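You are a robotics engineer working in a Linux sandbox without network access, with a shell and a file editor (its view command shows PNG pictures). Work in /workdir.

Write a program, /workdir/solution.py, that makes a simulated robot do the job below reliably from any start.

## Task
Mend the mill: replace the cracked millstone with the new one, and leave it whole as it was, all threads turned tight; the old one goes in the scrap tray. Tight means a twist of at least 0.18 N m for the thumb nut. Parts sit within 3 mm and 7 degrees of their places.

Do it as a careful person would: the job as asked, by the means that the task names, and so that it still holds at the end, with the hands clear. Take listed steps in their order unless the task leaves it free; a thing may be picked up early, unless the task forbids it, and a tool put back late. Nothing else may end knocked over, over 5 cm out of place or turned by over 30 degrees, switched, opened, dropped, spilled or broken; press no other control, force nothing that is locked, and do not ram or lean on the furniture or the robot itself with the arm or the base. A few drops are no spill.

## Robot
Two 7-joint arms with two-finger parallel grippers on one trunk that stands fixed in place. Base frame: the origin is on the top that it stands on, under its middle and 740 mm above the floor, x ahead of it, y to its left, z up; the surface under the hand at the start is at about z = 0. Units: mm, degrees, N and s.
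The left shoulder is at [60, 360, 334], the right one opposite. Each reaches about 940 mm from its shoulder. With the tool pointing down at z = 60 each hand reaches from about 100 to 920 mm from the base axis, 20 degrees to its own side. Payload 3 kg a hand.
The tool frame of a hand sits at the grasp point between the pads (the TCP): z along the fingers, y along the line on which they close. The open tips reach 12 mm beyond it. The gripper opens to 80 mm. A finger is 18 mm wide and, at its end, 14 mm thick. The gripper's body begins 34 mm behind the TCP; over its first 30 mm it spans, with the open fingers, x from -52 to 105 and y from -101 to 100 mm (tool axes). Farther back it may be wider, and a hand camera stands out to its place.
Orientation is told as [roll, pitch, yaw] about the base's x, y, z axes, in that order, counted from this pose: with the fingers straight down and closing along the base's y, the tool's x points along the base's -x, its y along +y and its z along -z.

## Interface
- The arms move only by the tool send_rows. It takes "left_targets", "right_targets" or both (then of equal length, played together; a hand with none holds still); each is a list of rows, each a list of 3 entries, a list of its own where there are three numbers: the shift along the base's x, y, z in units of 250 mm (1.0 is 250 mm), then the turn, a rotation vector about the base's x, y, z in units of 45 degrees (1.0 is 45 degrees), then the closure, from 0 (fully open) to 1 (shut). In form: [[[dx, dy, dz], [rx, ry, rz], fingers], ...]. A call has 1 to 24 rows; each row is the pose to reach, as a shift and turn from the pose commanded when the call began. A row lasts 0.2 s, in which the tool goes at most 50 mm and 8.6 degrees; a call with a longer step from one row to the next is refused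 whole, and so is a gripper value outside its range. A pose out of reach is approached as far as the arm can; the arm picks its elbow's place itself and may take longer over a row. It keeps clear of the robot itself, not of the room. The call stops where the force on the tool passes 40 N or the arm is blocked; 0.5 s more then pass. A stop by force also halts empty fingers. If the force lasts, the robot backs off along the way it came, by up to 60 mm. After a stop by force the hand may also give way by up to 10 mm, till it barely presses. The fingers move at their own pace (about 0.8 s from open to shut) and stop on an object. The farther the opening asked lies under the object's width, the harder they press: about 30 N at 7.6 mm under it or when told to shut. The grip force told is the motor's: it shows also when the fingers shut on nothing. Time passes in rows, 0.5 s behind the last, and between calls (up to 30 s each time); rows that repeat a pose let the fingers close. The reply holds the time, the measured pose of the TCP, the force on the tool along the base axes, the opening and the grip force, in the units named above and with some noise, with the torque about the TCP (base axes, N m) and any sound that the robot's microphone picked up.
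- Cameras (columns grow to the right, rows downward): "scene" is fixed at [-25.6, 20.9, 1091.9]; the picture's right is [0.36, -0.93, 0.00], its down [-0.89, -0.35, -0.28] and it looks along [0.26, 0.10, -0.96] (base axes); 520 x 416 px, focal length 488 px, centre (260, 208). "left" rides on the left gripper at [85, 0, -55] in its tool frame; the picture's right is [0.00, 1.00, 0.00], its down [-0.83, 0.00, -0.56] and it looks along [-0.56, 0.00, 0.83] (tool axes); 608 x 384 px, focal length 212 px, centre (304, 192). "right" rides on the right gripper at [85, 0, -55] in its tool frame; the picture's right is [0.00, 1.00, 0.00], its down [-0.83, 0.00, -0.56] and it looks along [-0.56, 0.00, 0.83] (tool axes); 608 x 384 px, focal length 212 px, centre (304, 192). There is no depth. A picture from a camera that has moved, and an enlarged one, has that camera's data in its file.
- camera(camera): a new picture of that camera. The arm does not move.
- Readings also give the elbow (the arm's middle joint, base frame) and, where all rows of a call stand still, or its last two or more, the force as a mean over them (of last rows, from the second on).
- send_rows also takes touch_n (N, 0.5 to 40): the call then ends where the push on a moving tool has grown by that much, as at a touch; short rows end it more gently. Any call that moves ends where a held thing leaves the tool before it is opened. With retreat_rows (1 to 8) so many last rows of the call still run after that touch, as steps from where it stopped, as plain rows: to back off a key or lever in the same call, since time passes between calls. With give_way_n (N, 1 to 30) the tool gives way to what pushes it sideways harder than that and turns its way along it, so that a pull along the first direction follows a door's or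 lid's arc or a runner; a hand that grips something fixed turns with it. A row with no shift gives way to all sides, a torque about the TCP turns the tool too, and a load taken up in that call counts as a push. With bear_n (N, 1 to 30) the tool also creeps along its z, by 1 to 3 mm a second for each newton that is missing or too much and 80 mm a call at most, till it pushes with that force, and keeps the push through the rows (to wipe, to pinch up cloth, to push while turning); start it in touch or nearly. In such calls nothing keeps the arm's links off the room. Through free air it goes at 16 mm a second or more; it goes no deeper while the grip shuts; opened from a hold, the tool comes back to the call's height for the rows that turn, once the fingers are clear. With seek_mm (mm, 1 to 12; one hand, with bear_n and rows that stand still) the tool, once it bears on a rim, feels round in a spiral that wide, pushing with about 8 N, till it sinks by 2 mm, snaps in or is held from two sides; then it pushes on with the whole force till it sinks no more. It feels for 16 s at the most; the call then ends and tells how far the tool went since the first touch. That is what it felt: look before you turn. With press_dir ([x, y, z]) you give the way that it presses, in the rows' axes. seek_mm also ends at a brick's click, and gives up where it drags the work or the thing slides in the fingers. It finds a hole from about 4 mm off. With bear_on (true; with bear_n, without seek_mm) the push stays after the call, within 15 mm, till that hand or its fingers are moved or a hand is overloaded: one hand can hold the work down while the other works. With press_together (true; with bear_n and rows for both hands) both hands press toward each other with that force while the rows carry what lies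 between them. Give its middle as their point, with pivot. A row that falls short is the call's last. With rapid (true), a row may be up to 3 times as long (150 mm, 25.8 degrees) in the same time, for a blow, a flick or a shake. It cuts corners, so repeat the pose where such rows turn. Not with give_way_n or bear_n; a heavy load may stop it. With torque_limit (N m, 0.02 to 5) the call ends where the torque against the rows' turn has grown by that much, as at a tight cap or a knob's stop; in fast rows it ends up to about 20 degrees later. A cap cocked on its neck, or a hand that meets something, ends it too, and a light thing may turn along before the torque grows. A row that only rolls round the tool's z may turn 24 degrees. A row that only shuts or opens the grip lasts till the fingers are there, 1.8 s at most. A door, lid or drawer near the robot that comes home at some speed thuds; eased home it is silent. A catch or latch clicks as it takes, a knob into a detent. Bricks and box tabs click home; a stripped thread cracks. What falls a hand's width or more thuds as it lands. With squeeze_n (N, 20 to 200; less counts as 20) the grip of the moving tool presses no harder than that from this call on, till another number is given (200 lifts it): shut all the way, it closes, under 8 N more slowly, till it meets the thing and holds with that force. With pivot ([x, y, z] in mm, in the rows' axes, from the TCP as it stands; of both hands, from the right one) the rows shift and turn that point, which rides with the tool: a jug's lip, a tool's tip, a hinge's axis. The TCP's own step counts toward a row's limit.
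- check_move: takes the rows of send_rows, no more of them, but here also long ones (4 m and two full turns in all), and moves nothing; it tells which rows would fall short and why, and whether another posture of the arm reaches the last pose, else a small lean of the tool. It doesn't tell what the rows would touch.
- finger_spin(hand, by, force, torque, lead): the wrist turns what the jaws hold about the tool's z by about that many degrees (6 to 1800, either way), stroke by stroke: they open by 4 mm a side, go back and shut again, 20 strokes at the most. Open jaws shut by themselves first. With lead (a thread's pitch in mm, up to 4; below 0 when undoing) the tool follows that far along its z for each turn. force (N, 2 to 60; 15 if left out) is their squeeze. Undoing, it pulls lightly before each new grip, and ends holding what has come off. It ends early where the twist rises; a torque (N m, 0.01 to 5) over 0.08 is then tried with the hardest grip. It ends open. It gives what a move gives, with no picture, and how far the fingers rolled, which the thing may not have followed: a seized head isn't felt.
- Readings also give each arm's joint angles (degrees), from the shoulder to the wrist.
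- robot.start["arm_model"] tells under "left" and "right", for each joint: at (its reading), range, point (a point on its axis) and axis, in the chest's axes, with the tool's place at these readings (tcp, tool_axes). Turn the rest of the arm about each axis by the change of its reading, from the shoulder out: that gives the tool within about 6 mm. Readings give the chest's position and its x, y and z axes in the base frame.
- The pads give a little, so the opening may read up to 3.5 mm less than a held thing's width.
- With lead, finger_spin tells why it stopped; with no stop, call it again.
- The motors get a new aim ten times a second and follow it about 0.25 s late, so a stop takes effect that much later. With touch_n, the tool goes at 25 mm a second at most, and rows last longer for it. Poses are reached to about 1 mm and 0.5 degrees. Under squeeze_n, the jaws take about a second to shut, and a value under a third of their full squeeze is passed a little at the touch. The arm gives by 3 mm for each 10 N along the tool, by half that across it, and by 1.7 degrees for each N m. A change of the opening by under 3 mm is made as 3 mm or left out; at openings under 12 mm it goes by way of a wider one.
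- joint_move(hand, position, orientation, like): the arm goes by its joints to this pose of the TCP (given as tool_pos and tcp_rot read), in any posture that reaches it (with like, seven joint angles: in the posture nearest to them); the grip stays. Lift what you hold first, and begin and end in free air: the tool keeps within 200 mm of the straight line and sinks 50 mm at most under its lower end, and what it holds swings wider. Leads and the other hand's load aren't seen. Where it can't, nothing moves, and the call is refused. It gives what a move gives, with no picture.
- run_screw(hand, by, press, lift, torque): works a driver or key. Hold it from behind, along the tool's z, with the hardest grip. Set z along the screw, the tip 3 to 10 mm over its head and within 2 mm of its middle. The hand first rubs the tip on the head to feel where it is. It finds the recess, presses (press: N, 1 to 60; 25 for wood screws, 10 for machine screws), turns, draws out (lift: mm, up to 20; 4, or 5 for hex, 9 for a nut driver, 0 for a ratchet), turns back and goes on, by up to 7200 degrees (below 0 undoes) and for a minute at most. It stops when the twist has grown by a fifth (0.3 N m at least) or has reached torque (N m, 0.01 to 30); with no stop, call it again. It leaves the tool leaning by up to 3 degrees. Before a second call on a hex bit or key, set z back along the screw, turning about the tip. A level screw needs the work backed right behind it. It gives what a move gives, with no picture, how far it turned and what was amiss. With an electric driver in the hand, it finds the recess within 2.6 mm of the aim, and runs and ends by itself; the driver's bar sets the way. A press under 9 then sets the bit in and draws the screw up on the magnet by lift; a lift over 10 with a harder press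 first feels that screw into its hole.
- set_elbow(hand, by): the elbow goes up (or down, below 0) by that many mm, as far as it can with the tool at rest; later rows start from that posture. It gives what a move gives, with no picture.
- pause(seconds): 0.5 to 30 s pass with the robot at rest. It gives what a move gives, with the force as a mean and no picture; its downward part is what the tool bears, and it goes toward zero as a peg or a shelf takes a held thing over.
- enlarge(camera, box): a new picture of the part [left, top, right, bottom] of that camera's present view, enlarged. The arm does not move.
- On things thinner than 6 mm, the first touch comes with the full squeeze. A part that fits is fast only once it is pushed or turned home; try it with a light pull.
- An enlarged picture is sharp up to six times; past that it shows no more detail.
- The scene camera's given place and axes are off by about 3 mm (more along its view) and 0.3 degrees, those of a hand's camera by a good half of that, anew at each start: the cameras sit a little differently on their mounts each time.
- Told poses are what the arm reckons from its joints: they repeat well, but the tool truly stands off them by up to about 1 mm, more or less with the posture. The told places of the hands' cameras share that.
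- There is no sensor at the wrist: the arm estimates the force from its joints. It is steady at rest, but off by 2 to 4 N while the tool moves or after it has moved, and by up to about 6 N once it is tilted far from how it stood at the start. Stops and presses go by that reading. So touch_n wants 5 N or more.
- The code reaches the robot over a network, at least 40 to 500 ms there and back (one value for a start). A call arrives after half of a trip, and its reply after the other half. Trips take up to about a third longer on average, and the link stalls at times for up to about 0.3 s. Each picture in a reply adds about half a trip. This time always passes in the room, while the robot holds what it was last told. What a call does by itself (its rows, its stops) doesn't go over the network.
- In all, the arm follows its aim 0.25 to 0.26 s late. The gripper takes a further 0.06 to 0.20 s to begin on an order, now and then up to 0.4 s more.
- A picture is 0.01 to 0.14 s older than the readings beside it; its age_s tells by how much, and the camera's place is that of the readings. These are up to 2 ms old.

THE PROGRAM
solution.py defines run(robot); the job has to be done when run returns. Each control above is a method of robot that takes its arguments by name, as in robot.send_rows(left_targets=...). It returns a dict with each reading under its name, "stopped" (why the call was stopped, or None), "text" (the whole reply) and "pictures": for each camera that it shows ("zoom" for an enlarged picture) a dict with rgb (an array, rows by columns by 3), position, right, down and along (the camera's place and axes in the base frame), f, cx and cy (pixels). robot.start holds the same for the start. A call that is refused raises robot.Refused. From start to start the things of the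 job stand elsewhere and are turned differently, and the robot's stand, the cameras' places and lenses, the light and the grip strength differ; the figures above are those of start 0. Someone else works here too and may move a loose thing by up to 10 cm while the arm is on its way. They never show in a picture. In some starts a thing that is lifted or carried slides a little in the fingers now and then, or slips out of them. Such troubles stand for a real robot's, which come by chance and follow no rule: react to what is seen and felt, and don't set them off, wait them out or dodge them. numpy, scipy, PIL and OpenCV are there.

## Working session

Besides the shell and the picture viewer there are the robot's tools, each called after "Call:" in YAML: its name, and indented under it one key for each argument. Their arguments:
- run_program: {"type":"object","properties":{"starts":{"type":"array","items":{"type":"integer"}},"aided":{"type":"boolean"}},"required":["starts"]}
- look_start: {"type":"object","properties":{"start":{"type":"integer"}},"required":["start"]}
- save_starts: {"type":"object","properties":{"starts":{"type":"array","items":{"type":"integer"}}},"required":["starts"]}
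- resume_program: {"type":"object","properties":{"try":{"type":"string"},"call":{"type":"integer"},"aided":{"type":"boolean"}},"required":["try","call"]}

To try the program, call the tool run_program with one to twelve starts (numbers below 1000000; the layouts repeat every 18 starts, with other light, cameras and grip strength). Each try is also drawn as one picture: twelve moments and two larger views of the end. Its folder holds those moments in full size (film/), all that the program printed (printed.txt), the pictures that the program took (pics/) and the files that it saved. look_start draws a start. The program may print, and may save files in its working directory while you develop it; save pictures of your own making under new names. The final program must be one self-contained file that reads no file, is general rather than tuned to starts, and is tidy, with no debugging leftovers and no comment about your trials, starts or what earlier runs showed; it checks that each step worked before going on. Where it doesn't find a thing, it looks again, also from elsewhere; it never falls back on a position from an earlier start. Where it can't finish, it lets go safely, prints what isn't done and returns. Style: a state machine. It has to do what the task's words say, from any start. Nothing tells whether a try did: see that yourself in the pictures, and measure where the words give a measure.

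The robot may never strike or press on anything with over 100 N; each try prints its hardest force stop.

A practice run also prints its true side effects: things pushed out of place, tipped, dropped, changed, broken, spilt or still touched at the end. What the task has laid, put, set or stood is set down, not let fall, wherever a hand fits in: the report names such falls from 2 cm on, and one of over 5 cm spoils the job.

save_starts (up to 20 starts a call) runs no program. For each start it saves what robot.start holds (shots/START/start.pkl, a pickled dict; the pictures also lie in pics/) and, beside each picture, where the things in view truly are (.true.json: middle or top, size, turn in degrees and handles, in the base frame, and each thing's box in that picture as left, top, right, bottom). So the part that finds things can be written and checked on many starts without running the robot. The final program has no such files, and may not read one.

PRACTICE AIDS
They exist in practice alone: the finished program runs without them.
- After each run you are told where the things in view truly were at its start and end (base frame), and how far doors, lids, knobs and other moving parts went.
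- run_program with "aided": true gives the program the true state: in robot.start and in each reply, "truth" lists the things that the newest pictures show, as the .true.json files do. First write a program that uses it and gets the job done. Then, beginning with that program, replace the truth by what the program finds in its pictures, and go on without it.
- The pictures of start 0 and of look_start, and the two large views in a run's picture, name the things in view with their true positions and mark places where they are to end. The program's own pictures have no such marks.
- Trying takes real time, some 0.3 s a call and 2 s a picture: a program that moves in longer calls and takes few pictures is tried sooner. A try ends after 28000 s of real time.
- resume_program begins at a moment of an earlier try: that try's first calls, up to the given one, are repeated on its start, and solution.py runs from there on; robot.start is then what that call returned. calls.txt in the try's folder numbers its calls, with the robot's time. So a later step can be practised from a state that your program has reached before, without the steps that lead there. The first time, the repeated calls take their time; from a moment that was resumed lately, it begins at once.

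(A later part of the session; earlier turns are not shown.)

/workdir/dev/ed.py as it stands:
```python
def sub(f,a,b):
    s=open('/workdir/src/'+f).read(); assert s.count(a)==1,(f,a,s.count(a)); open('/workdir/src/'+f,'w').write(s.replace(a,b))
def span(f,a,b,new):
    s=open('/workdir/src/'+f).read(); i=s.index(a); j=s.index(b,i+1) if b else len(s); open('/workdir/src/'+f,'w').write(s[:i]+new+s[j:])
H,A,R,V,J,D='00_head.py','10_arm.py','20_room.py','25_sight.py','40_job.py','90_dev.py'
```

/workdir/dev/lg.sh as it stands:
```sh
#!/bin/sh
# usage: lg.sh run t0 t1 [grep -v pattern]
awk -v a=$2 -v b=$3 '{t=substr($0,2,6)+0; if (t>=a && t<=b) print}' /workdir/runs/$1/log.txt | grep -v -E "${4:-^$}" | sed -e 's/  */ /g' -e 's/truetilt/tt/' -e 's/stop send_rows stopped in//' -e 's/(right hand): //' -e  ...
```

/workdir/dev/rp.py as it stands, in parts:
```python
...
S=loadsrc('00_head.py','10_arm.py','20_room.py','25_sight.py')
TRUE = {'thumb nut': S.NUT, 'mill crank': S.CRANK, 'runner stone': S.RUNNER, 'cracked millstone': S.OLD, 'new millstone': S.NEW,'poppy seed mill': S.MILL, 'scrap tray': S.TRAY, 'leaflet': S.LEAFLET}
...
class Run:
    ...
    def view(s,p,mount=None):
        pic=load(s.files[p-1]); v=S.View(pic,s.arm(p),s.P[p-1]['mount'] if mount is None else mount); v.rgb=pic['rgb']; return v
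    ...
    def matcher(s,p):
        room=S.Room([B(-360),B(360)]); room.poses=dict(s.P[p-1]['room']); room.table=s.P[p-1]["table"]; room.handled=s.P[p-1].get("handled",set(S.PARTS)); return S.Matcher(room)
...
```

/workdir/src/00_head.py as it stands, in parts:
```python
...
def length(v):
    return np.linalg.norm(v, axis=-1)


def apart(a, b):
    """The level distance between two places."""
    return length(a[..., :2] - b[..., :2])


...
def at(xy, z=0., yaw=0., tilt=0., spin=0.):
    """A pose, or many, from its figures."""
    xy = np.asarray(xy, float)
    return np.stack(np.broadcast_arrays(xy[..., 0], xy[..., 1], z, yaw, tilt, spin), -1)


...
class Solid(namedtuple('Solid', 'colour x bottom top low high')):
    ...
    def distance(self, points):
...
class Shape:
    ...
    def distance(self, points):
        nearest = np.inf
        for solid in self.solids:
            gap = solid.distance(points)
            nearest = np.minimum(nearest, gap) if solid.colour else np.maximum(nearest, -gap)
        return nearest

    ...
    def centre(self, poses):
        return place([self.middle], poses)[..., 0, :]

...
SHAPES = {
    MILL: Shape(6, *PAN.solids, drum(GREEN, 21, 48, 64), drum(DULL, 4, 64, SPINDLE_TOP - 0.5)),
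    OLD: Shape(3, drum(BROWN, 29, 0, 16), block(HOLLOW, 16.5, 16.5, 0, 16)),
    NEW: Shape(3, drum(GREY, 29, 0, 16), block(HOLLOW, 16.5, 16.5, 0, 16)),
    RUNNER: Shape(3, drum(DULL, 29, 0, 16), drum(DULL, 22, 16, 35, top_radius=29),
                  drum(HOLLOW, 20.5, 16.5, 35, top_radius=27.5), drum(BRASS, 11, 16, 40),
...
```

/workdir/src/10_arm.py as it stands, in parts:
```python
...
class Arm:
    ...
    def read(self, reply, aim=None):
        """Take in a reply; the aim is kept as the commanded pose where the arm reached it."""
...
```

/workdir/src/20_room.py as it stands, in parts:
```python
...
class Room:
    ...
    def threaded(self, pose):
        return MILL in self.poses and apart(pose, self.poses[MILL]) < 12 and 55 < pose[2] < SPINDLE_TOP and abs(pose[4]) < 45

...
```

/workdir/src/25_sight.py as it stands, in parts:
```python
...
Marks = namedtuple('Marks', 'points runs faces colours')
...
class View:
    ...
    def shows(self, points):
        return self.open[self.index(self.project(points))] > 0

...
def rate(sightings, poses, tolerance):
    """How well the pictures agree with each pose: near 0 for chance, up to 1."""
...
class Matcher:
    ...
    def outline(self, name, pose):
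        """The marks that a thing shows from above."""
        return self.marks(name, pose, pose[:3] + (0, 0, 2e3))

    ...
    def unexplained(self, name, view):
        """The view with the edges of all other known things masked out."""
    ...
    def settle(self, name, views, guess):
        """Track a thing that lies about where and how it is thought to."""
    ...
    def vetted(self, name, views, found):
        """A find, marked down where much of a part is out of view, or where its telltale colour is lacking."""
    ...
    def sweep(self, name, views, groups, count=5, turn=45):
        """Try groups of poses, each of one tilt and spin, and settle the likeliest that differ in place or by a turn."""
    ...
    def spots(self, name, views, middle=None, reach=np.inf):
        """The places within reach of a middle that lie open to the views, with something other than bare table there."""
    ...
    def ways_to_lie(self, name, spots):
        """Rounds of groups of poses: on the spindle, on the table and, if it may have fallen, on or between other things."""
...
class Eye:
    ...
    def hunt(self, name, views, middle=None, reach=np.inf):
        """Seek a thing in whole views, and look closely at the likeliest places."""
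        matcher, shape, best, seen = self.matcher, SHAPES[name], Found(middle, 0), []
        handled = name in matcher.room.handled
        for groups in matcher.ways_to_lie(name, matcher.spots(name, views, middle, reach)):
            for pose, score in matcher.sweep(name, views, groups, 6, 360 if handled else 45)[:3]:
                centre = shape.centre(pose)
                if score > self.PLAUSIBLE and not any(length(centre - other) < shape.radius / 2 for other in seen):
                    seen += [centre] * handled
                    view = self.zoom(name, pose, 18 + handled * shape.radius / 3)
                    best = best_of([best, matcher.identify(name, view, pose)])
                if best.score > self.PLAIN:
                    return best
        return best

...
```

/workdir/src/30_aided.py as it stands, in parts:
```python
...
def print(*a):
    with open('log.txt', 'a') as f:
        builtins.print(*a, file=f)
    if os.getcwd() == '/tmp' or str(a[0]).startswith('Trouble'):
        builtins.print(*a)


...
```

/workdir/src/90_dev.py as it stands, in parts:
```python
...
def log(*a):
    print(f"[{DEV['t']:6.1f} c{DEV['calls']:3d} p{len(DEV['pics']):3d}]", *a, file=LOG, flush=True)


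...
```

View /workdir/m.png

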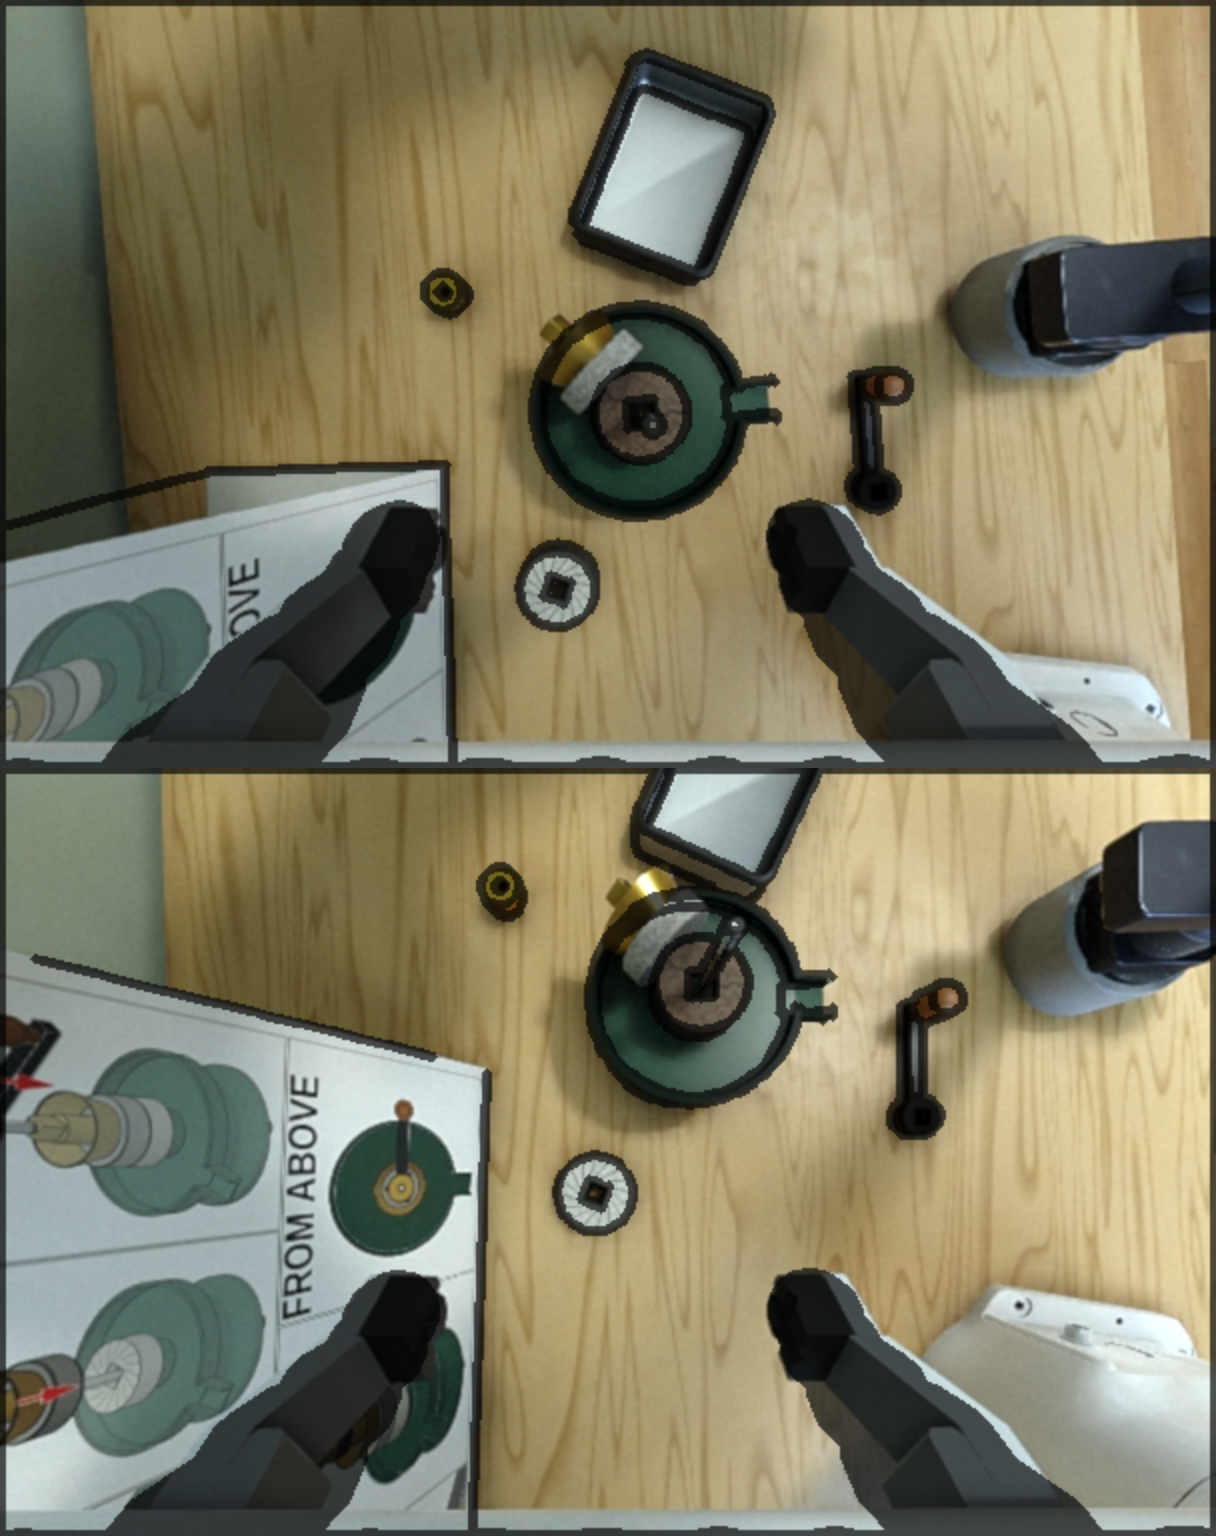

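```bash
cd /workdir/dev && cat > t_rank.py <<'E'
from rp import *
import re
# for whole views of a lost part: rank (in coarse order) and score of the first true candidate, per round; masked vs plain
def centre_true(r,p,n):
    for l in r.P[:p][::-1]:
        for t in l['truth'] or []:
            if TRUE.get(t['name'])==n and 'centre' in t: return np.array(t['centre']),t.get('tilt',0),l is r.P[p-1]
def ranks(m,n,v,groups,view,c,count=24):
    sh=S.SHAPES[n]; scores=[]
    for poses in groups:
        marks = S.Marks(*(part[::len(part) // 60 + 1] for part in m.outline(n, poses[0])))
        scores.append(S.rate([(view,marks)],poses,sh.spacing/2+1))
    poses,scores=np.vstack(groups),np.concatenate(scores); centres=sh.centre(poses)
    for i in range(count):
        k=np.argmax(scores)
        if scores[k]<=0: break
        scores[S.apart(centres,centres[k])<min(sh.radius/2,45)]=0
        if S.length(centres[k]-c)<.9*sh.radius:
            f=m.vetted(n,[v],m.settle(n,[v],poses[k]))
            if S.length(sh.centre(f.pose)-c)<.7*sh.radius and f.score>.15: return f'{i}:{f.score:.2f}'
    return '-'
for spec in sys.argv[1:]:
    d,lo,hi=(spec+':0:999').split(':')[:3]; r=Run(d); L=open(r.d+'/log.txt').read().split('\n'); done=set(); places=[]
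    for l in L:
        g=re.match(r'\[.*p *(\d+)\]    (sweep) (\D*?) [\[\-0]',l)
        if not g or not int(lo)<=int(g[1])<=int(hi) or g[1] in done or g[3] not in S.PARTS: continue
        p,n=int(g[1]),g[3]
        if r.P[p-1]['kind']!='camera': continue
        m=r.matcher(p); sh=S.SHAPES[n]; c,tt,now=centre_true(r,p,n)
        if n not in m.room.handled or n in m.room.poses or not now: continue
        done.add(g[1]); v=r.view(p)
        if not v.shows(c[None])[0] or m.room.threaded(S.at(c,c[2]-8)) or m.room.distance(c[None],[n])[0]>sh.radius: continue
        if sum(S.length(c-q)<10 for q in places)>=3: continue
        places.append(c); u=m.unexplained(n,v); out=[]
        for groups in m.ways_to_lie(n,m.spots(n,[v]))[2:]:
            groups=[g for g in groups if len(g)]
            out.append(' '.join(ranks(m,n,v,groups,w,c) if groups else '.' for w in (v,u)))
        print(d,p,n[:6],c,f'tt{tt:.0f}',' | '.join(out),flush=True)
E
ls ../runs | grep -E '^(031|040|050)' > /tmp/rl; (python t_rank.py $(awk 'NR%2==0' /tmp/rl) > /tmp/rank0.txt 2>&1 &  python t_rank.py $(awk 'NR%2==1' /tmp/rl) > /tmp/rank1.txt 2>&1; wait); cat /tmp/rank0.txt /tmp/rank1.txt
```

```text
031_start147 52 crank [227.  49.  14.] tt86 - - | 4:0.47 4:0.47
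031_start147 53 crank [227.  49.  14.] tt86 7:0.41 4:0.41 | 2:0.41 1:0.41
031_start147 54 crank [227.  49.  14.] tt86 - - | 0:0.43 0:0.43
031_start149 16 crank [ 463. -189.   15.] tt80 0:0.49 0:0.49 | 0:0.49 0:0.49
031_start161 17 runner [448. -51.  49.] tt0 0:0.33 0:0.33 | 0:0.32 0:0.32
031_start161 23 runner [448. -51.  49.] tt0 0:0.46 0:0.46 | - -
031_start161 30 cracke [276. -84.  28.] tt38 0:0.41 0:0.41 | 0:0.40 0:0.40
031_start161 36 cracke [256. -73.  33.] tt90 - 1:0.32 | 0:0.39 0:0.35
031_start161 42 cracke [256. -73.  33.] tt90 0:0.49 0:0.49 | 0:0.56 0:0.55
040_start116 14 crank [388. -25.  15.] tt80 0:0.49 0:0.49 | 0:0.49 0:0.49
040_start116 31 new mi [227. 166.  70.] tt4 0:0.65 0:0.65 | 0:0.63 0:0.63
040_start116 48 crank [443.  60.  15.] tt80 3:0.44 5:0.44 | 0:0.44 1:0.44
040_start121 21 cracke [ 163. -149.   29.] tt90 11:0.40 3:0.40 | 12:0.40 1:0.43
040_start121 64 cracke [ 163. -149.   29.] tt90 - 2:0.51 | 3:0.52 4:0.52
040_start121 81 cracke [ 163. -149.   29.] tt90 0:0.46 0:0.46 | 0:0.46 0:0.46
040_start128 11 thumb  [273. 127.  61.] tt0 0:0.58 0:0.58 | 0:0.58 0:0.58
040_start143 18 runner [369.   3.  29.] tt90 - - | - -
040_start143 23 runner [369.   3.  29.] tt90 - - | 7:0.41 4:0.20
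040_start143 30 runner [369.   3.  29.] tt90 - - | 1:0.55 1:0.51
040_start143 53 runner [332. -52.  28.] tt90 1:0.39 0:0.39 | 1:0.39 0:0.39
050_start107 13 crank [361.  59. 143.] tt7 0:0.15 - | - -
050_start91 48 crank [350.  32.  22.] tt0 0:0.56 0:0.56 | 0:0.56 0:0.56
031_start151 41 crank [205. -75.  12.] tt159 - 1:0.41 | 12:0.24 6:0.23
031_start151 42 crank [205. -75.  12.] tt159 - 0:0.41 | - -
031_start151 44 crank [205. -75.  12.] tt159 - - | 0:0.30 0:0.30
031_start155 18 runner [325. -86.  38.] tt38 0:0.47 0:0.47 | 0:0.51 0:0.51
040_start126 41 crank [359.  60. 140.] tt3 2:0.17 0:0.16 | - -
040_start129 23 cracke [302.  68.  66.] tt18 0:0.57 0:0.57 | 0:0.61 0:0.61
040_start129 29 cracke [311.  50.  71.] tt22 0:0.59 0:0.57 | 0:0.57 0:0.57
040_start138 31 new mi [277.  93.  67.] tt162 0:0.67 0:0.67 | 0:0.68 0:0.68
050_start94 15 crank [516. -49.  13.] tt90 - 2:0.54 | 0:0.55 0:0.55
050_start94 16 crank [516. -49.  13.] tt90 - - | - -
050_start94 17 crank [516. -49.  13.] tt90 1:0.55 0:0.55 | 0:0.55 0:0.55
050_start94 24 cracke [391. -39.  65.] tt15 0:0.61 0:0.61 | 0:0.64 0:0.64
050_start97 17 runner [346.   8.  79.] tt90 - - | 16:0.55 13:0.55
050_start97 21 runner [346.   8.  79.] tt90 21:0.15 12:0.15 | - 10:0.17
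050_start97 24 runner [346.   8.  79.] tt90 9:0.17 1:0.17 | 6:0.17 0:0.32
```

```bash
cd /workdir && PYTHONPATH=dev python - <<'E'
from ed import *
sub(V,"matcher.sweep(name, views, groups, 6, 360 if handled else 45)[:3]","matcher.sweep(name, views, groups, *((16, 360) if handled else (6, 45)))[:3]")
E
cd dev && python mkresume.py 050_start97 101
```

```text
decide 101 {'part': 'runner stone', 'fitting': False, 'studied': True, 'tight': False} ['mill', 'cracked millstone', 'leaflet', 'scrap tray', 'new millstone', 'thumb nut', 'crank'] ['runner stone']
```

Call:
resume_program:
  try: "050_start97"
  call: 101
  aided: true

```text
start 97: the program ran to its end; ended at 573 s after 193 calls; force stops 0; side effects: none; picture: runs/051_start97/film.png
truly, at the start (base frame, mm): new millstone middle [381.0, 185.0, 8.0], turned -22.0 degrees; runner stone middle [310.0, 50.0, 107.0], turned -90.0 degrees; mill crank middle [310.0, 11.0, 142.0], turned -90.0 degrees; thumb nut middle [310.0, 50.0, 145.0], turned -90.0 degrees; cracked millstone middle [310.0, 50.0, 72.0], turned -90.0 degrees; scrap tray top [268.0, -128.0, 4.0], turned -116.0 degrees; leaflet middle [574.0, 289.0, 133.0], turned -93.0 degrees
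truly, at the end (base frame, mm): new millstone middle [310.0, 50.0, 72.0], turned -2.0 degrees; runner stone middle [310.0, 49.0, 106.0], turned -92.0 degrees; mill crank middle [307.0, 11.0, 142.0], turned -93.0 degrees; thumb nut middle [310.0, 50.0, 145.0], turned -108.0 degrees; cracked millstone middle [267.0, -129.0, 12.0], turned 133.0 degrees; scrap tray top [268.0, -128.0, 4.0], turned -116.0 degrees; scrap tray middle [268.0, -128.0, 15.0], turned -116.0 degrees; poppy seed mill middle [298.0, 50.0, 75.0], turned -90.0 degrees
done True t=565 pics 55 gap 438 ['253:set_aside:the runner stone slipped o']
```

```bash
cd /workdir/dev && ./lg.sh 051_start97 170 420 'travel|sweep|elbow' | head -60; python mkresume.py 050_start98 70
```

```text
[ 172.8 c 1 p 1] SEARCH runner 
[ 175.3 c 5 p 3] identify runner -0.01 [301.9 -83.8 65.5 4.9 142.6 -5.2] ERR [-44.1 -91.8 13 ] yaw -43.4 tt 90
[ 175.3 c 6 p 4] identify runner 0.14 [ 254.9 -121.7 56.5 186.8 153.6 -3.8] ERR [ -91.1 -129.7 4 ] yaw -40.0 tt 90
[ 175.3 c 7 p 5] identify runner 0.27 [336.7 15.7 79.8 132.5 89.7 -4.7] ERR [-9.3 7.7 27.3] yaw -5.2 tt 90
[ 175.3 c 8 p 6] identify runner 0.64 [326 27.6 78.5 312.3 90.5 57.4] ERR [-20 19.6 26 ] yaw -33.4 tt 90
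[ 175.3 c 8 p 6] hunt runner 0.64 [326 27.6 78.5 312.3 90.5 57.4] ERR [-20 19.6 26 ] yaw -33.4 tt 90
[ 175.3 c 8 p 6] APPROACH runner 
[ 236.3 c 11 p 7] check runner 0.56 [326.7 27.7 77.8 312.2 90 58.3] ERR [-19.3 19.7 25.3] yaw -32.5 tt 90
[ 240.0 c 14 p 8] check runner 0.58 [327.7 26.8 77.6 311.3 89.7 107.9] ERR [-18.3 18.8 25.1] yaw 16.2 tt 90
[ 240.0 c 14 p 8] LIFT runner 
[ 245.1 c 17 p 9] in_fingers runner 0.46 [ -3.8 0 11.4 58.3 -70 58 ] -> [ -4.3 0.2 10.9 58 -69.1 58 ] ERR [-18 18.9 24.5] yaw -32.1 tt 90
[ 245.1 c 17 p 9] SET_ASIDE runner 
[ 253.0 c 20 p 9]  row 2 the held thing left the tool[ 504.4 -161.7 50 ] 3.8
[ 253.0 c 20 p 9] TROUBLE the runner slipped out of the fingers
[ 253.0 c 20 p 9] RECOVER runner 
[ 255.5 c 23 p 9] STUDY_MILL runner 
[ 267.7 c 32 p 12] calibrate [308.4 50.1 0 -90.9] [-0.6 0.5 -0.4 0.1 0 -0.2] ERR [-1.6 0.1 0 ] yaw -0.9 tt 0
[ 267.7 c 33 p 13] check cracked 0.41 [308.1 50.6 63.2 -90 0 -2 ] ERR [-1.9 0.6 -0.8] yaw -2.0 tt 0
[ 267.7 c 35 p 15] identify cracked 0.42 [308 51.1 62.8 267 2.7 1.3] ERR [-2 1.1 -1.2] yaw -1.7 tt 0
[ 267.7 c 35 p 15] hunt cracked 0.42 [308 51.1 62.8 267 2.7 1.3] ERR [-2 1.1 -1.2] yaw -1.7 tt 0
[ 267.7 c 35 p 15] SEARCH runner 
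[ 273.2 c 39 p 17] identify runner 0.69 [ 490 -187.1 0 -10.1 0 -9.8] ERR [-1 0.9 -0.5] yaw -1.9 tt 0
[ 273.2 c 39 p 17] hunt runner 0.69 [ 490 -187.1 0 -10.1 0 -9.8] ERR [-1 0.9 -0.5] yaw -1.9 tt 0
[ 273.2 c 39 p 17] APPROACH cracked 
[ 290.1 c 43 p 18] check cracked 0.55 [308.2 51 63.5 -90.9 0 0.9] ERR [-1.8 1 -0.5] yaw -0.0 tt 0
[ 293.6 c 45 p 18] LIFT cracked fitting
[ 297.9 c 48 p 19] in_fingers cracked 0.36 [ 2.8 0 16.5 129.1 45 58 ] -> [ 2.6 -0.4 18.8 130.5 45.2 58 ] ERR [-1.6 0.3 -1.6] yaw -0.6 tt 0
[ 297.9 c 48 p 19] SCRAP cracked fitting
[ 304.2 c 51 p 20] check scrap tray 0.58 [ 268.9 -127.9 0 63.7] ERR [ 0.9 0.1 0 ] yaw -0.3 tt 0
[ 309.0 c 54 p 20]  row 7 touch [ 267.7 -128.1 22.9] 57.3
[ 311.3 c 57 p 21] check cracked 0.51 [ 265.9 -128.3 4 134.1 0 -1.5] ERR [-1.1 0.7 0 ] yaw -0.4 tt 0
[ 311.3 c 58 p 22] check cracked 0.52 [ 266.2 -128.1 4 132.6 0 0.2] ERR [-0.8 0.9 0 ] yaw -0.2 tt 0
[ 311.3 c 58 p 22] APPROACH new fitting
[ 316.4 c 61 p 23] check new 0.41 [380 185.7 0 -22.3 0 0.5] ERR [-1 0.7 0 ] yaw 0.2 tt 0
[ 316.4 c 63 p 25] identify new 0.42 [379.9 185.9 0 -19 0 -2.6] ERR [-1.1 0.9 0 ] yaw 0.4 tt 0
[ 316.4 c 63 p 25] hunt new 0.42 [379.9 185.9 0 -19 0 -2.6] ERR [-1.1 0.9 0 ] yaw 0.4 tt 0
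[ 321.7 c 67 p 26] check new 0.44 [380.1 185.9 0 -21.8 0 0.1] ERR [-0.9 0.9 0 ] yaw 0.3 tt 0
[ 321.7 c 67 p 26] LIFT new fitting
[ 325.7 c 70 p 27] in_fingers new 0.41 [ 2.8 0 16.5 -121.8 45 58 ] -> [ 2.5 -0.5 16.6 -121.7 45.4 58 ] ERR [-0.8 0.1 -0.6] yaw 0.4 tt 0
[ 325.7 c 70 p 27] FIT new fitting
[ 329.5 c 74 p 28] in_fingers new 0.39 [ 2.5 0 16.6 -121.7 45.4 58 ] -> [ 1.9 -0.3 16.2 -121.7 44.5 58 ] ERR [-0.6 0.3 -0.8] yaw 0.1 tt 0
[ 336.9 c 77 p 28]  row 11 touch[307.6 52 88.6] 56.6
[ 336.9 c 78 p 29] in_fingers new 0.35 [ 1.9 0 16.2 -121.7 44.5 58 ] -> [ 1.9 -0.8 15.7 -122.1 44.2 58 ] ERR [-1.1 1 -0.1] yaw 0.1 tt 1
[ 340.8 c 79 p 29]  row 2 it sank and bears again, or is held from two sides[307.7 52.7 79.3] 56.6
[ 340.8 c 79 p 29] text ["right joints allow a turn about the tool's z of: [20.0, -170.0]", 'the right tool went since the first touch: [0.2, 0.7, -9.0]', 'stopped in row
[ 341.8 c 80 p 29]  row 2 touch [307.8 52.7 79.3] 56.6
[ 345.0 c 83 p 30] check new 0.47 [308.5 50.8 63.6 -0.9] ERR [-1.5 0.8 -0.4] yaw 0.1 tt 0
[ 345.0 c 83 p 30] APPROACH runner fitting
[ 348.5 c 86 p 31] check runner 0.69 [ 490.6 -186.7 0 -19.9 0 1.1] ERR [-0.4 1.3 -0.5] yaw -0.8 tt 0
[ 351.6 c 89 p 32] check runner 0.57 [ 490.6 -187 0 -18.8 0 -7.2] ERR [-0.4 1 -0.5] yaw -8.0 tt 0
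[ 353.3 c 90 p 32] APPROACH runner fitting
[ 354.6 c 93 p 33] check runner 0.70 [ 490.4 -187.1 0 -18.8 0 0.8] ERR [-0.6 0.9 -0.5] yaw -0.0 tt 0
[ 357.8 c 96 p 34] check runner 0.59 [ 490.6 -186.9 0 -18 0 -1.7] ERR [-0.4 1.1 -0.5] yaw -1.7 tt 0
[ 357.8 c 96 p 34] LIFT runner fitting
[ 361.4 c 99 p 35] in_fingers runner 0.58 [ 0 0 54 -180 0 14.] -> [ -0.2 -0.1 53.7 179.1 -0.1 14 ] ERR [-0.6 0.4 0.4] yaw -0.8 tt 0
[ 361.4 c 99 p 35] FIT runner fitting
[ 365.8 c102 p 36] in_fingers runner 0.57 [ -0.2 0 53.7 -180 -0.1 14 ] -> [ 0.5 -0.3 53.8 179.2 0 14 ] ERR [0 0.8 0.2] yaw -0.3 tt 0
[ 371.0 c104 p 36]  row 16 touch[309.4 50.7 159.1] 13.8
[ 371.0 c105 p 37] in_fingers runner 0.56 [ 0.5 0 53.8 -180 0 14 ] -> [ 0.7 -0.4 53.5 178.9 -0.1 14 ] ERR [-1 0.2 1.1] yaw -0.6 tt 0
[ 379.6 c106 p 37]  row 2 it sank and bears again, or is held from two sides[310 51.8 134.6] 13.8
decide 70 {'part': 'thumb nut', 'fitting': False, 'studied': True, 'tight': False} ['mill', 'cracked millstone', 'runner stone', 'leaflet', 'scrap tray', 'new millstone', 'crank'] ['thumb nut']
```

Call:
resume_program:
  try: "050_start98"
  call: 70
  aided: true

```text
start 98: the program ran to its end; ended at 521 s after 233 calls; force stops 1, the hardest at 40 N; side effects: none; picture: runs/052_start98/film.png
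truly, at the start (base frame, mm): new millstone middle [158.0, 193.0, 8.0], turned 56.0 degrees; runner stone middle [260.0, 200.0, 107.0], turned -90.0 degrees; mill crank middle [260.0, 161.0, 142.0], turned -90.0 degrees; thumb nut middle [260.0, 200.0, 145.0], turned -90.0 degrees; cracked millstone middle [260.0, 200.0, 72.0], turned -90.0 degrees; scrap tray top [353.0, -88.0, 4.0], turned -77.0 degrees; leaflet middle [471.0, 583.0, 133.0], turned -95.0 degrees
truly, at the end (base frame, mm): new millstone middle [260.0, 200.0, 72.0], turned -90.0 degrees; runner stone middle [260.0, 200.0, 107.0], turned -90.0 degrees; mill crank middle [260.0, 160.0, 140.0], turned -90.0 degrees; thumb nut middle [684.0, -21.0, 14.0], turned -108.0 degrees; cracked millstone middle [349.0, -92.0, 12.0], turned 124.0 degrees; scrap tray top [353.0, -88.0, 4.0], turned -77.0 degrees; scrap tray middle [353.0, -88.0, 15.0], turned -77.0 degrees
Not done: the thumb nut is not on the mill; the nut is not tight.  Last trouble: the fingers cannot get at the thumb nut.
done False t=521 pics 60 gap 351 ['352:approach:the fingers cannot get at t', '360:approach:the fingers cannot get at t', '374:approach:the fingers cannot get at t', '390:approach:the fingers cannot get at t', '405:approach:the fingers cannot get at t', '422:approach:the fingers cannot get at t']
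```

```bash
cd /workdir/dev; ./lg.sh 052_start98 100 420 'sweep|elbow|identify' | tail -75
```

```text
[ 348.4 c160 p 41] text ["right joints allow a turn about the tool's z of: [130.0, -230.0]", 'the right tool went since the first touch: [0.4, -0.3, -12.1]', 'stops so fa
[ 349.5 c161 p 41]  row 2 touch [260.4 199.5 134.2] 29.2
[ 352.2 c164 p 42] check crank 0.57 [259.6 200.5 119.7 270.4 3.3 0 ] ERR [-0.4 1.5 1.7] yaw 0.4 tt 3
[ 352.2 c164 p 42] APPROACH nut fitting
[ 352.2 c164 p 42] travel of 0 (7,) None
[ 352.2 c164 p 42] travel of 18 (7,) None
[ 352.2 c164 p 42] travel of 576 (7,) None
[ 352.2 c164 p 42] travel of 0 (2,) None
[ 352.2 c164 p 42] travel of 18 (2,) None
[ 352.2 c164 p 42] travel of 576 (2,) None
[ 352.2 c164 p 42] travel of 0 (-1,) None
[ 352.2 c164 p 42] travel of 18 (-1,) None
[ 352.2 c164 p 42] travel of 576 (-1,) None
[ 352.2 c164 p 42] TROUBLE the fingers cannot get at the nut
[ 352.2 c164 p 42] RECOVER nut fitting
[ 356.6 c167 p 42] SEARCH nut 
[ 360.1 c169 p 42] travel of 269 () cost 29 [545.5 -39.1 250 119.5 34 0 ] NoneType
[ 360.1 c171 p 44] hunt nut 0.46 [673 -18.2 16.1 343.9 105.2 0 ] ERR [-11 2.8 13.1] yaw -0.1 tt 107
[ 360.1 c171 p 44] APPROACH nut 
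[ 360.1 c171 p 44] travel of 0 (7,) None
[ 360.1 c171 p 44] travel of 6 (7,) None
[ 360.1 c171 p 44] travel of 176 (7,) None
[ 360.1 c171 p 44] travel of 0 (2,) None
[ 360.1 c171 p 44] travel of 6 (2,) None
[ 360.1 c171 p 44] travel of 176 (2,) None
[ 360.1 c171 p 44] travel of 0 (-1,) None
[ 360.1 c171 p 44] travel of 6 (-1,) None
[ 360.1 c171 p 44] travel of 176 (-1,) None
[ 360.1 c171 p 44] TROUBLE the fingers cannot get at the nut
[ 360.1 c171 p 44] RECOVER nut 
[ 372.4 c174 p 44] SEARCH nut 
[ 374.5 c176 p 44] travel of 269 () cost 29 [533.8 -56.2 250 149.2 34 0 ] NoneType
[ 374.5 c178 p 46] hunt nut 0.44 [673 -18.4 16.4 344.2 104.2 0 ] ERR [-11 2.6 13.4] yaw 0.2 tt 107
[ 374.5 c178 p 46] APPROACH nut 
[ 374.5 c178 p 46] travel of 0 (7,) None
[ 374.5 c178 p 46] travel of 6 (7,) None
[ 374.5 c178 p 46] travel of 176 (7,) None
[ 374.5 c178 p 46] travel of 0 (2,) None
[ 374.5 c178 p 46] travel of 6 (2,) None
[ 374.5 c178 p 46] travel of 176 (2,) None
[ 374.5 c178 p 46] travel of 0 (-1,) None
[ 374.5 c178 p 46] travel of 6 (-1,) None
[ 374.5 c178 p 46] travel of 176 (-1,) None
[ 374.5 c178 p 46] TROUBLE the fingers cannot get at the nut
[ 374.5 c178 p 46] RECOVER nut 
[ 388.1 c181 p 46] SEARCH nut 
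[ 390.2 c183 p 46] travel of 269 () cost 29 [528.2 -76.2 250 179.1 34 0 ] NoneType
[ 390.2 c185 p 48] hunt nut 0.46 [673.2 -18.1 16 345.1 105.6 0 ] ERR [-10.8 2.9 13 ] yaw 0.1 tt 107
[ 390.2 c185 p 48] APPROACH nut 
[ 390.2 c185 p 48] travel of 0 (7,) None
[ 390.2 c185 p 48] travel of 6 (7,) None
[ 390.2 c185 p 48] travel of 176 (7,) None
[ 390.2 c185 p 48] travel of 0 (2,) None
[ 390.2 c185 p 48] travel of 6 (2,) None
[ 390.2 c185 p 48] travel of 176 (2,) None
[ 390.2 c185 p 48] travel of 0 (-1,) None
[ 390.2 c185 p 48] travel of 6 (-1,) None
[ 390.2 c185 p 48] travel of 176 (-1,) None
[ 390.2 c185 p 48] TROUBLE the fingers cannot get at the nut
[ 390.2 c185 p 48] RECOVER nut 
[ 403.7 c188 p 48] SEARCH nut 
[ 405.1 c190 p 48] travel of 269 () cost 37 [528.4 -76 330 179.1 34 0 ] NoneType
[ 405.1 c192 p 50] hunt nut 0.45 [673.7 -18.4 14.3 -13.6 105.7 0 ] ERR [-10.3 2.6 11.3] yaw 0.4 tt 107
[ 405.1 c192 p 50] APPROACH nut 
[ 405.1 c192 p 50] travel of 0 (7,) None
[ 405.1 c192 p 50] travel of 6 (7,) None
[ 405.1 c192 p 50] travel of 176 (7,) None
[ 405.1 c192 p 50] travel of 0 (2,) None
[ 405.1 c192 p 50] travel of 6 (2,) None
[ 405.1 c192 p 50] travel of 176 (2,) None
[ 405.1 c192 p 50] travel of 0 (-1,) None
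[ 405.1 c192 p 50] travel of 6 (-1,) None
[ 405.1 c192 p 50] travel of 176 (-1,) None
[ 405.1 c192 p 50] TROUBLE the fingers cannot get at the nut
[ 405.1 c192 p 50] RECOVER nut 
```

```bash
cd /workdir/dev && grep -n -B8 -A6 "40 N" ../runs/052_start98/log.txt | cut -c1-220 | head -60
```

```text
44-[ 206.7 c 58 p 14]    travel of 20 (7,) None 0.0s
45-[ 206.7 c 61 p 14]    travel of 120 (7,) None 0.3s
46-[ 206.7 c 61 p 14]    travel of 224 (7,) None 0.3s
47-[ 206.7 c 61 p 14] SLIDE new millstone fitting
48-[ 215.8 c 63 p 14]    travel of 576 () cost 265 [118.8  60.2  29.  165.5   0.    0. ] NoneType 0.7s
49-[ 215.8 c 64 p 15]    check new millstone 0.48 [ 157.9  192.9   -0.  -127.3   -0.     3.1] ERR [-0.1 -0.1 -0. ] yaw -0.2 truetilt 0 0.2s
50-[ 215.8 c 65 p 16]    check new millstone 0.48 [ 157.8  193.    -0.  -124.2   -0.     0.1] ERR [-0.2  0.  -0. ] yaw -0.1 truetilt 0 0.2s
51-[ 220.5 c 68 p 16]    stop send_rows stopped in row 5 (right hand): the force on the tool changed by as much as was asked; the commanded pose now l [141.2 189.   28.5] 0.0
52:[ 222.3 c 69 p 16]    stop send_rows stopped in row 7 (right hand): the force on the tool passed its limit at 40 N (the readings are from after the [133.  139.3  28.5] 0.4
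53-[ 224.7 c 72 p 17]    check new millstone 0.64 [ 150.8  160.8   -0.  -124.1   -0.     1.2] ERR [-0.2 -0.2 -0. ] yaw -0.9 truetilt 0 0.3s
54-[ 224.7 c 73 p 18]    check new millstone 0.65 [ 150.8  160.8   -0.  -122.9   -0.     0.2] ERR [-0.2 -0.2 -0. ] yaw -0.7 truetilt 0 0.3s
55-[ 224.7 c 73 p 18] APPROACH new millstone fitting
56-[ 224.7 c 73 p 18]    travel of 21 (7,) None 0.0s
57-[ 229.3 c 75 p 18]    travel of 126 (7,) cost 67 [150.6 160.6  17.7 230.    5.    0. ] Grip 0.2s
58-[ 229.3 c 76 p 19]    check new millstone 0.68 [ 150.9  160.9   -0.  -122.7    0.     0.4] ERR [-0.1 -0.1 -0. ] yaw -0.3 truetilt 0 0.2s
--
102-[ 334.4 c150 p 38] LIFT crank fitting
103-[ 338.0 c153 p 39]    in_fingers crank 0.55 [  0.   -0.   14.5 180.    0.   30. ] -> [ -1.9   0.2  15.7 180.    1.4  30. ] ERR [-3.2  0.4 -1.3] yaw 0.4 truetilt 0 0.2s
104-[ 338.0 c153 p 39] FIT crank fitting
105-[ 341.4 c155 p 39]    travel of 1 () cost 3 [259.7 197.8 135.7  90.5   1.4   0. ] Grip 0.1s
106-[ 341.4 c156 p 40]    in_fingers crank 0.54 [ -1.9   0.   15.7 180.    1.4  30. ] -> [  -0.9   -0.4   14.5 -179.9    0.6   30. ] ERR [-0.4  0.8 -1.2] yaw -0.0 truetilt 1 0.2s
107-[ 345.3 c158 p 40]    stop send_rows stopped in row 10 (right hand): the force on the tool changed by as much as was asked; the commanded pose now  [259.7 199.3 147. ] 29.2
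108-[ 345.3 c159 p 41]    in_fingers crank 0.48 [ -0.9   0.   14.5 180.1   0.6  30. ] -> [ -1.6  -0.2  15.5 180.    1.1  30. ] ERR [-0.5  2.  -1.5] yaw 0.5 truetilt 0 0.2s
109-[ 348.4 c160 p 41]    stop send_rows stopped in row 2 (right hand): it sank and bears again, or is held from two sides; the commanded pose is now t [260.6 199.5 134.2] 29.2
110:[ 348.4 c160 p 41]    text ["right joints allow a turn about the tool's z of: [130.0, -230.0]", 'the right tool went since the first touch: [0.4, -0.3, -12.1]', 'stops so far: 1, the hardest at 40 N', 'stopped in row
111-[ 349.5 c161 p 41]    stop send_rows stopped in row 2 (right hand): the force on the tool changed by as much as was asked; the commanded pose now l [260.4 199.5 134.2] 29.2
112-[ 352.2 c164 p 42]    check crank 0.57 [259.6 200.5 119.7 270.4   3.3   0. ] ERR [-0.4  1.5  1.7] yaw 0.4 truetilt 3 0.3s
113-[ 352.2 c164 p 42] APPROACH thumb nut fitting
114-[ 352.2 c164 p 42]    travel of 0 (7,) None 0.0s
115-[ 352.2 c164 p 42]    travel of 18 (7,) None 0.0s
116-[ 352.2 c164 p 42]    travel of 576 (7,) None 0.3s
```

```bash
cd /workdir/dev && ./lg.sh 052_start98 125 250 'sweep' | cut -c1-200; ls ../runs/052_start98 ../runs/052_start98/film; sed -n 135,142p ../runs/052_start98/calls.txt | cut -c1-300
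```

```text
[ 125.8 c 1 p 1] SEARCH nut 
[ 128.6 c 3 p 1] elbow gap 591 [ 84.1 -284 650.9] [ 7.6 -1 61.2 139.6 -56.1 19.2 -98.2]
[ 128.6 c 3 p 1] travel of 229 () cost -2 [247.5 154.4 250 217.9 34 0 ] NoneType
[ 128.6 c 5 p 3] identify nut 0.52 [669.7 -14.8 20.4 343.4 105.6 0 ] ERR [-14.3 6.2 17.4] yaw 0.4 tt 107
[ 128.6 c 5 p 3] hunt nut 0.52 [669.7 -14.8 20.4 343.4 105.6 0 ] ERR [-14.3 6.2 17.4] yaw 0.4 tt 107
[ 128.6 c 5 p 3] APPROACH crank 
[ 142.8 c 7 p 3] elbow gap 479 [ 197.1 -226.1 598 ] [ 26 24.5 47 115.4 -23.5 50.1 -4 ]
[ 143.6 c 8 p 3] travel of 5 (7,) cost 6 [259.7 199.7 134.5 90.5] Grip
[ 143.6 c 9 p 4] check crank 0.54 [259.5 200.7 119.5 -90 3 0 ] ERR [0.5 1.7 1.5] yaw 0.0 tt 3
[ 144.9 c 10 p 4] elbow gap 460 [ 215.9 -215.2 582 ] [ 27 29.2 45.3 116.6 -28.8 45.6 -1.3]
[ 146.9 c 11 p 4] LIFT crank fitting
[ 150.4 c 14 p 5] in_fingers crank 0.47 [ 0 0 14.5 180 0 30 ] -> [ -1.7 -0.3 14.7 179.6 4.2 30 ] ERR [0.2 2.5 0.9] yaw 0.2 tt 3
[ 150.4 c 14 p 5] SET_ASIDE crank fitting
[ 154.7 c 16 p 5] elbow gap 399 [ 277 -277 563.2] [ 6.1 34.1 46.1 127.1 -50.1 37.2 -70.6]
[ 155.4 c 17 p 5] travel of 600 () cost 49 [375 72.8 14.7 160.4 4.2 0 ] Grip
[ 156.4 c 18 p 5] elbow gap 379 [ 296.1 -260 535.9] [ 11.1 39.8 39.7 124.8 -56.9 33.7 -66.2]
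[ 158.4 c 19 p 5]  row 7 touch [374.9 73 13.2] 29.2
[ 161.5 c 23 p 6] check crank 0.62 [374.5 73.5 0 340.2] ERR [-0.8 0.1 0 ] yaw 0.2 tt 0
[ 161.5 c 23 p 6] APPROACH runner fitting
[ 164.9 c 26 p 6] travel of 4 (7,) cost 1 [259.7 199.7 134 180.5] Grip
[ 164.9 c 27 p 7] check runner 0.66 [259.7 199.5 80.9 -89.5 0 0.7] ERR [ 0.7 -0.5 0.4] yaw 1.1 tt 0
[ 168.4 c 29 p 7] LIFT runner fitting
[ 171.8 c 32 p 8] in_fingers runner 0.58 [ 0 0 54 90 0 14.] -> [-1.3 0.4 53.5 90 0 14 ] ERR [-0.1 -0.4 -0.1] yaw 0.3 tt 0
[ 171.8 c 32 p 8] SET_ASIDE runner fitting
[ 176.5 c 34 p 8] elbow gap 362 [ 314 -228.1 491.1] [ 14.6 51.2 50.7 95.8 -46.6 56.3 -107.8]
[ 176.5 c 34 p 8] travel of 600 () cost 63 [430.9 200 53.5 190.4] Grip
[ 179.4 c 36 p 8]  row 7 touch [431.9 200.5 53.7] 13.6
[ 181.4 c 39 p 9] check runner 0.71 [431.1 200.4 0 280.2 0 2 ] ERR [ 0.1 -0.6 -0.5] yaw 2.2 tt 0
[ 181.4 c 39 p 9] APPROACH cracked fitting
[ 184.6 c 41 p 9] travel of 36 (7,) cost 48 [256.9 199.2 80.5 190 45 0 ] Grip
[ 184.6 c 42 p 10] check cracked 0.70 [260 200.1 63.6 -90 0 0.1] ERR [ 0 0.1 -0.4] yaw 0.1 tt 0
[ 188.2 c 44 p 10] LIFT cracked fitting
[ 193.4 c 48 p 11] in_fingers cracked 0.60 [ 2.8 0 16.5 79.3 45 58 ] -> [ 3.1 0.2 17.5 79.4 44.3 58 ] ERR [ 0.4 -0.8 -1 ] yaw -0.5 tt 0
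[ 193.4 c 48 p 11] SCRAP cracked fitting
[ 199.8 c 50 p 11] travel of 960 () cost 42 [349 -92.3 33.3 43.8 19.3 0 ] Grip
[ 199.8 c 51 p 12] check scrap tray 0.65 [352.3 -88.3 0 103.5] ERR [-0.7 -0.3 0 ] yaw 0.5 tt 0
[ 204.2 c 54 p 12]  row 7 touch [349.2 -91.3 32.3] 56.4
[ 206.7 c 57 p 13] check cracked 0.68 [347.8 -92.3 4 123.5 0 1.9] ERR [-1.2 -0.3 0 ] yaw 1.3 tt 0
[ 206.7 c 58 p 14] check cracked 0.67 [347.8 -92.3 4 125.3 0 1.3] ERR [-1.2 -0.3 0 ] yaw 2.7 tt 0
[ 206.7 c 58 p 14] APPROACH new fitting
[ 206.7 c 58 p 14] travel of 20 (7,) None
[ 206.7 c 61 p 14] travel of 120 (7,) None
[ 206.7 c 61 p 14] travel of 224 (7,) None
[ 206.7 c 61 p 14] SLIDE new fitting
[ 215.8 c 63 p 14] travel of 576 () cost 265 [118.8 60.2 29 165.5] NoneType
[ 215.8 c 64 p 15] check new 0.48 [ 157.9 192.9 0 -127.3 0 3.1] ERR [-0.1 -0.1 0 ] yaw -0.2 tt 0
[ 215.8 c 65 p 16] check new 0.48 [ 157.8 193 0 -124.2 0 0.1] ERR [-0.2] yaw -0.1 tt 0
[ 220.5 c 68 p 16]  row 5 touch [141.2 189 28.5] 0.0
[ 222.3 c 69 p 16]  row 7 the force on the tool passed its limit at 40 N (the readings are from after the [133 139.3 28.5] 0.4
[ 224.7 c 72 p 17] check new 0.64 [ 150.8 160.8 0 -124.1 0 1.2] ERR [-0.2 -0.2 0 ] yaw -0.9 tt 0
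[ 224.7 c 73 p 18] check new 0.65 [ 150.8 160.8 0 -122.9 0 0.2] ERR [-0.2 -0.2 0 ] yaw -0.7 tt 0
[ 224.7 c 73 p 18] APPROACH new fitting
[ 224.7 c 73 p 18] travel of 21 (7,) None
[ 229.3 c 75 p 18] travel of 126 (7,) cost 67 [150.6 160.6 17.7 230 5 0 ] Grip
[ 229.3 c 76 p 19] check new 0.68 [ 150.9 160.9 0 -122.7 0 0.4] ERR [-0.1 -0.1 0 ] yaw -0.3 tt 0
[ 235.2 c 79 p 20] check new 0.02 [ 151.3 161.1 0 -122.3 0 -3.5] ERR [0.3 0.1 0 ] yaw -3.8 tt 0
[ 237.4 c 80 p 20] APPROACH new 
[ 237.4 c 80 p 20] travel of 21 (7,) None
[ 239.9 c 82 p 20] travel of 126 (7,) cost 114 [150.7 160.6 17.7 230 5 0 ] Grip
[ 239.9 c 83 p 21] check new 0.68 [ 150.9 160.8 0 -122.3 0 0.4] ERR [-0.1 -0.2 0 ] yaw 0.1 tt 0
[ 246.1 c 86 p 22] check new 0.20 [ 151.3 160.5 0 -121.9 0 21.2] ERR [ 0.3 -0.5 0 ] yaw 21.3 tt 0
[ 246.1 c 86 p 22] LIFT new 
../runs/052_start98:
calls.txt
dev.pkl
film
film.png
log.txt
pics
printed.txt
solution.py

../runs/052_start98/film:
00_0s.png
01_41s.png
02_67s.png
03_93s.png
04_118s.png
05_150s.png
06_177s.png
07_223s.png
08_275s.png
09_341s.png
10_430s.png
11_521s.png
135 216.2 s enlarge
136 217.8 s send_rows
137 218.8 s send_rows
138 220.5 s send_rows
139 222.3 s send_rows
140 223.3 s send_rows
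141 224.7 s send_rows
142 224.7 s enlarge
```

```bash
cd /workdir && for d in runs/0[2-5]*; do n=${d##*start}; if [ $((n%18)) = 8 ] && [ -f $d/log.txt ]; then echo "$d: $(grep -m1 'hunt new' $d/log.txt | cut -c20-90) slides $(grep -c SLIDE $d/log.txt) 40N $(grep -c '40 N (the' $d/log.txt) $(tail -1 $d/log.txt)"; fi; done; echo; grep -l SLIDE runs/0[2-5]*/log.txt | while read f; do echo "$f $(grep -c SLIDE $f) $(grep -A7 SLIDE $f | grep -c '40 N (the')"; done
```

```text
runs/021_start44:    hunt new millstone 0.44 [260.2 199.7  99.2  80.    0.5  21. ] ERR [1 slides 0 40N 0 [ 286.5 c250 p 26] END done False
runs/024_start44:    hunt new millstone 0.45 [158.4 193.1  -0.   -0.   -0.  -33.5] ERR [  slides 0 40N 0 [ 251.8 c255 p 23] END done False
runs/025_start44:    hunt new millstone 0.45 [158.8 192.7  -0.   -0.   -0.  -33.8] ERR [  slides 0 40N 0 [ 231.0 c136 p 51] END done False
runs/025_start62:    hunt new millstone 0.44 [158.9 189.8  -0.   -0.   -0.  -34.1] ERR [  slides 0 40N 0 [ 465.0 c304 p103] END done False
runs/026_start44:    hunt new millstone 0.47 [158.4 193.1  -0.   -0.   -0.  -33.2] ERR [  slides 1 40N 0 [ 451.9 c258 p 56] END done True
runs/026_start62:    hunt new millstone 0.44 [158.6 190.2  -0.   -0.   -0.  -33.3] ERR [  slides 1 40N 0 [ 422.4 c251 p 48] END done True
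runs/026_start80:    hunt new millstone 0.48 [158.3 193.8  -0.   -0.   -0.  -33.8] ERR [  slides 1 40N 0 [ 425.8 c246 p 49] END done True
runs/040_start116:    hunt new millstone 0.47 [158.5 189.1  -0.  -31.7  -0.    0.4] ERR [  slides 1 40N 0 [ 655.9 c331 p 75] END done True
runs/050_start98:    hunt new millstone 0.55 [157.3 189.8  -0.  -68.7  -0.  -58.6] ERR [- slides 0 40N 0 [ 219.6 c 97 p 19] END done False
runs/052_start98:  slides 1 40N 1 [ 520.9 c233 p 60] END done False

runs/024_start51/log.txt 1 0
runs/025_start69/log.txt 1 0
runs/026_start44/log.txt 1 0
runs/026_start62/log.txt 1 0
runs/026_start80/log.txt 1 0
runs/026_start87/log.txt 46 0
runs/027_start87/log.txt 2 0
runs/029_start123/log.txt 1 0
runs/029_start141/log.txt 1 0
runs/030_start123/log.txt 1 0
runs/030_start141/log.txt 1 1
runs/040_start116/log.txt 1 0
runs/040_start123/log.txt 1 0
runs/040_start137/log.txt 4 5
runs/042_start137/log.txt 1 1
runs/050_start105/log.txt 1 0
runs/052_start98/log.txt 1 1
```

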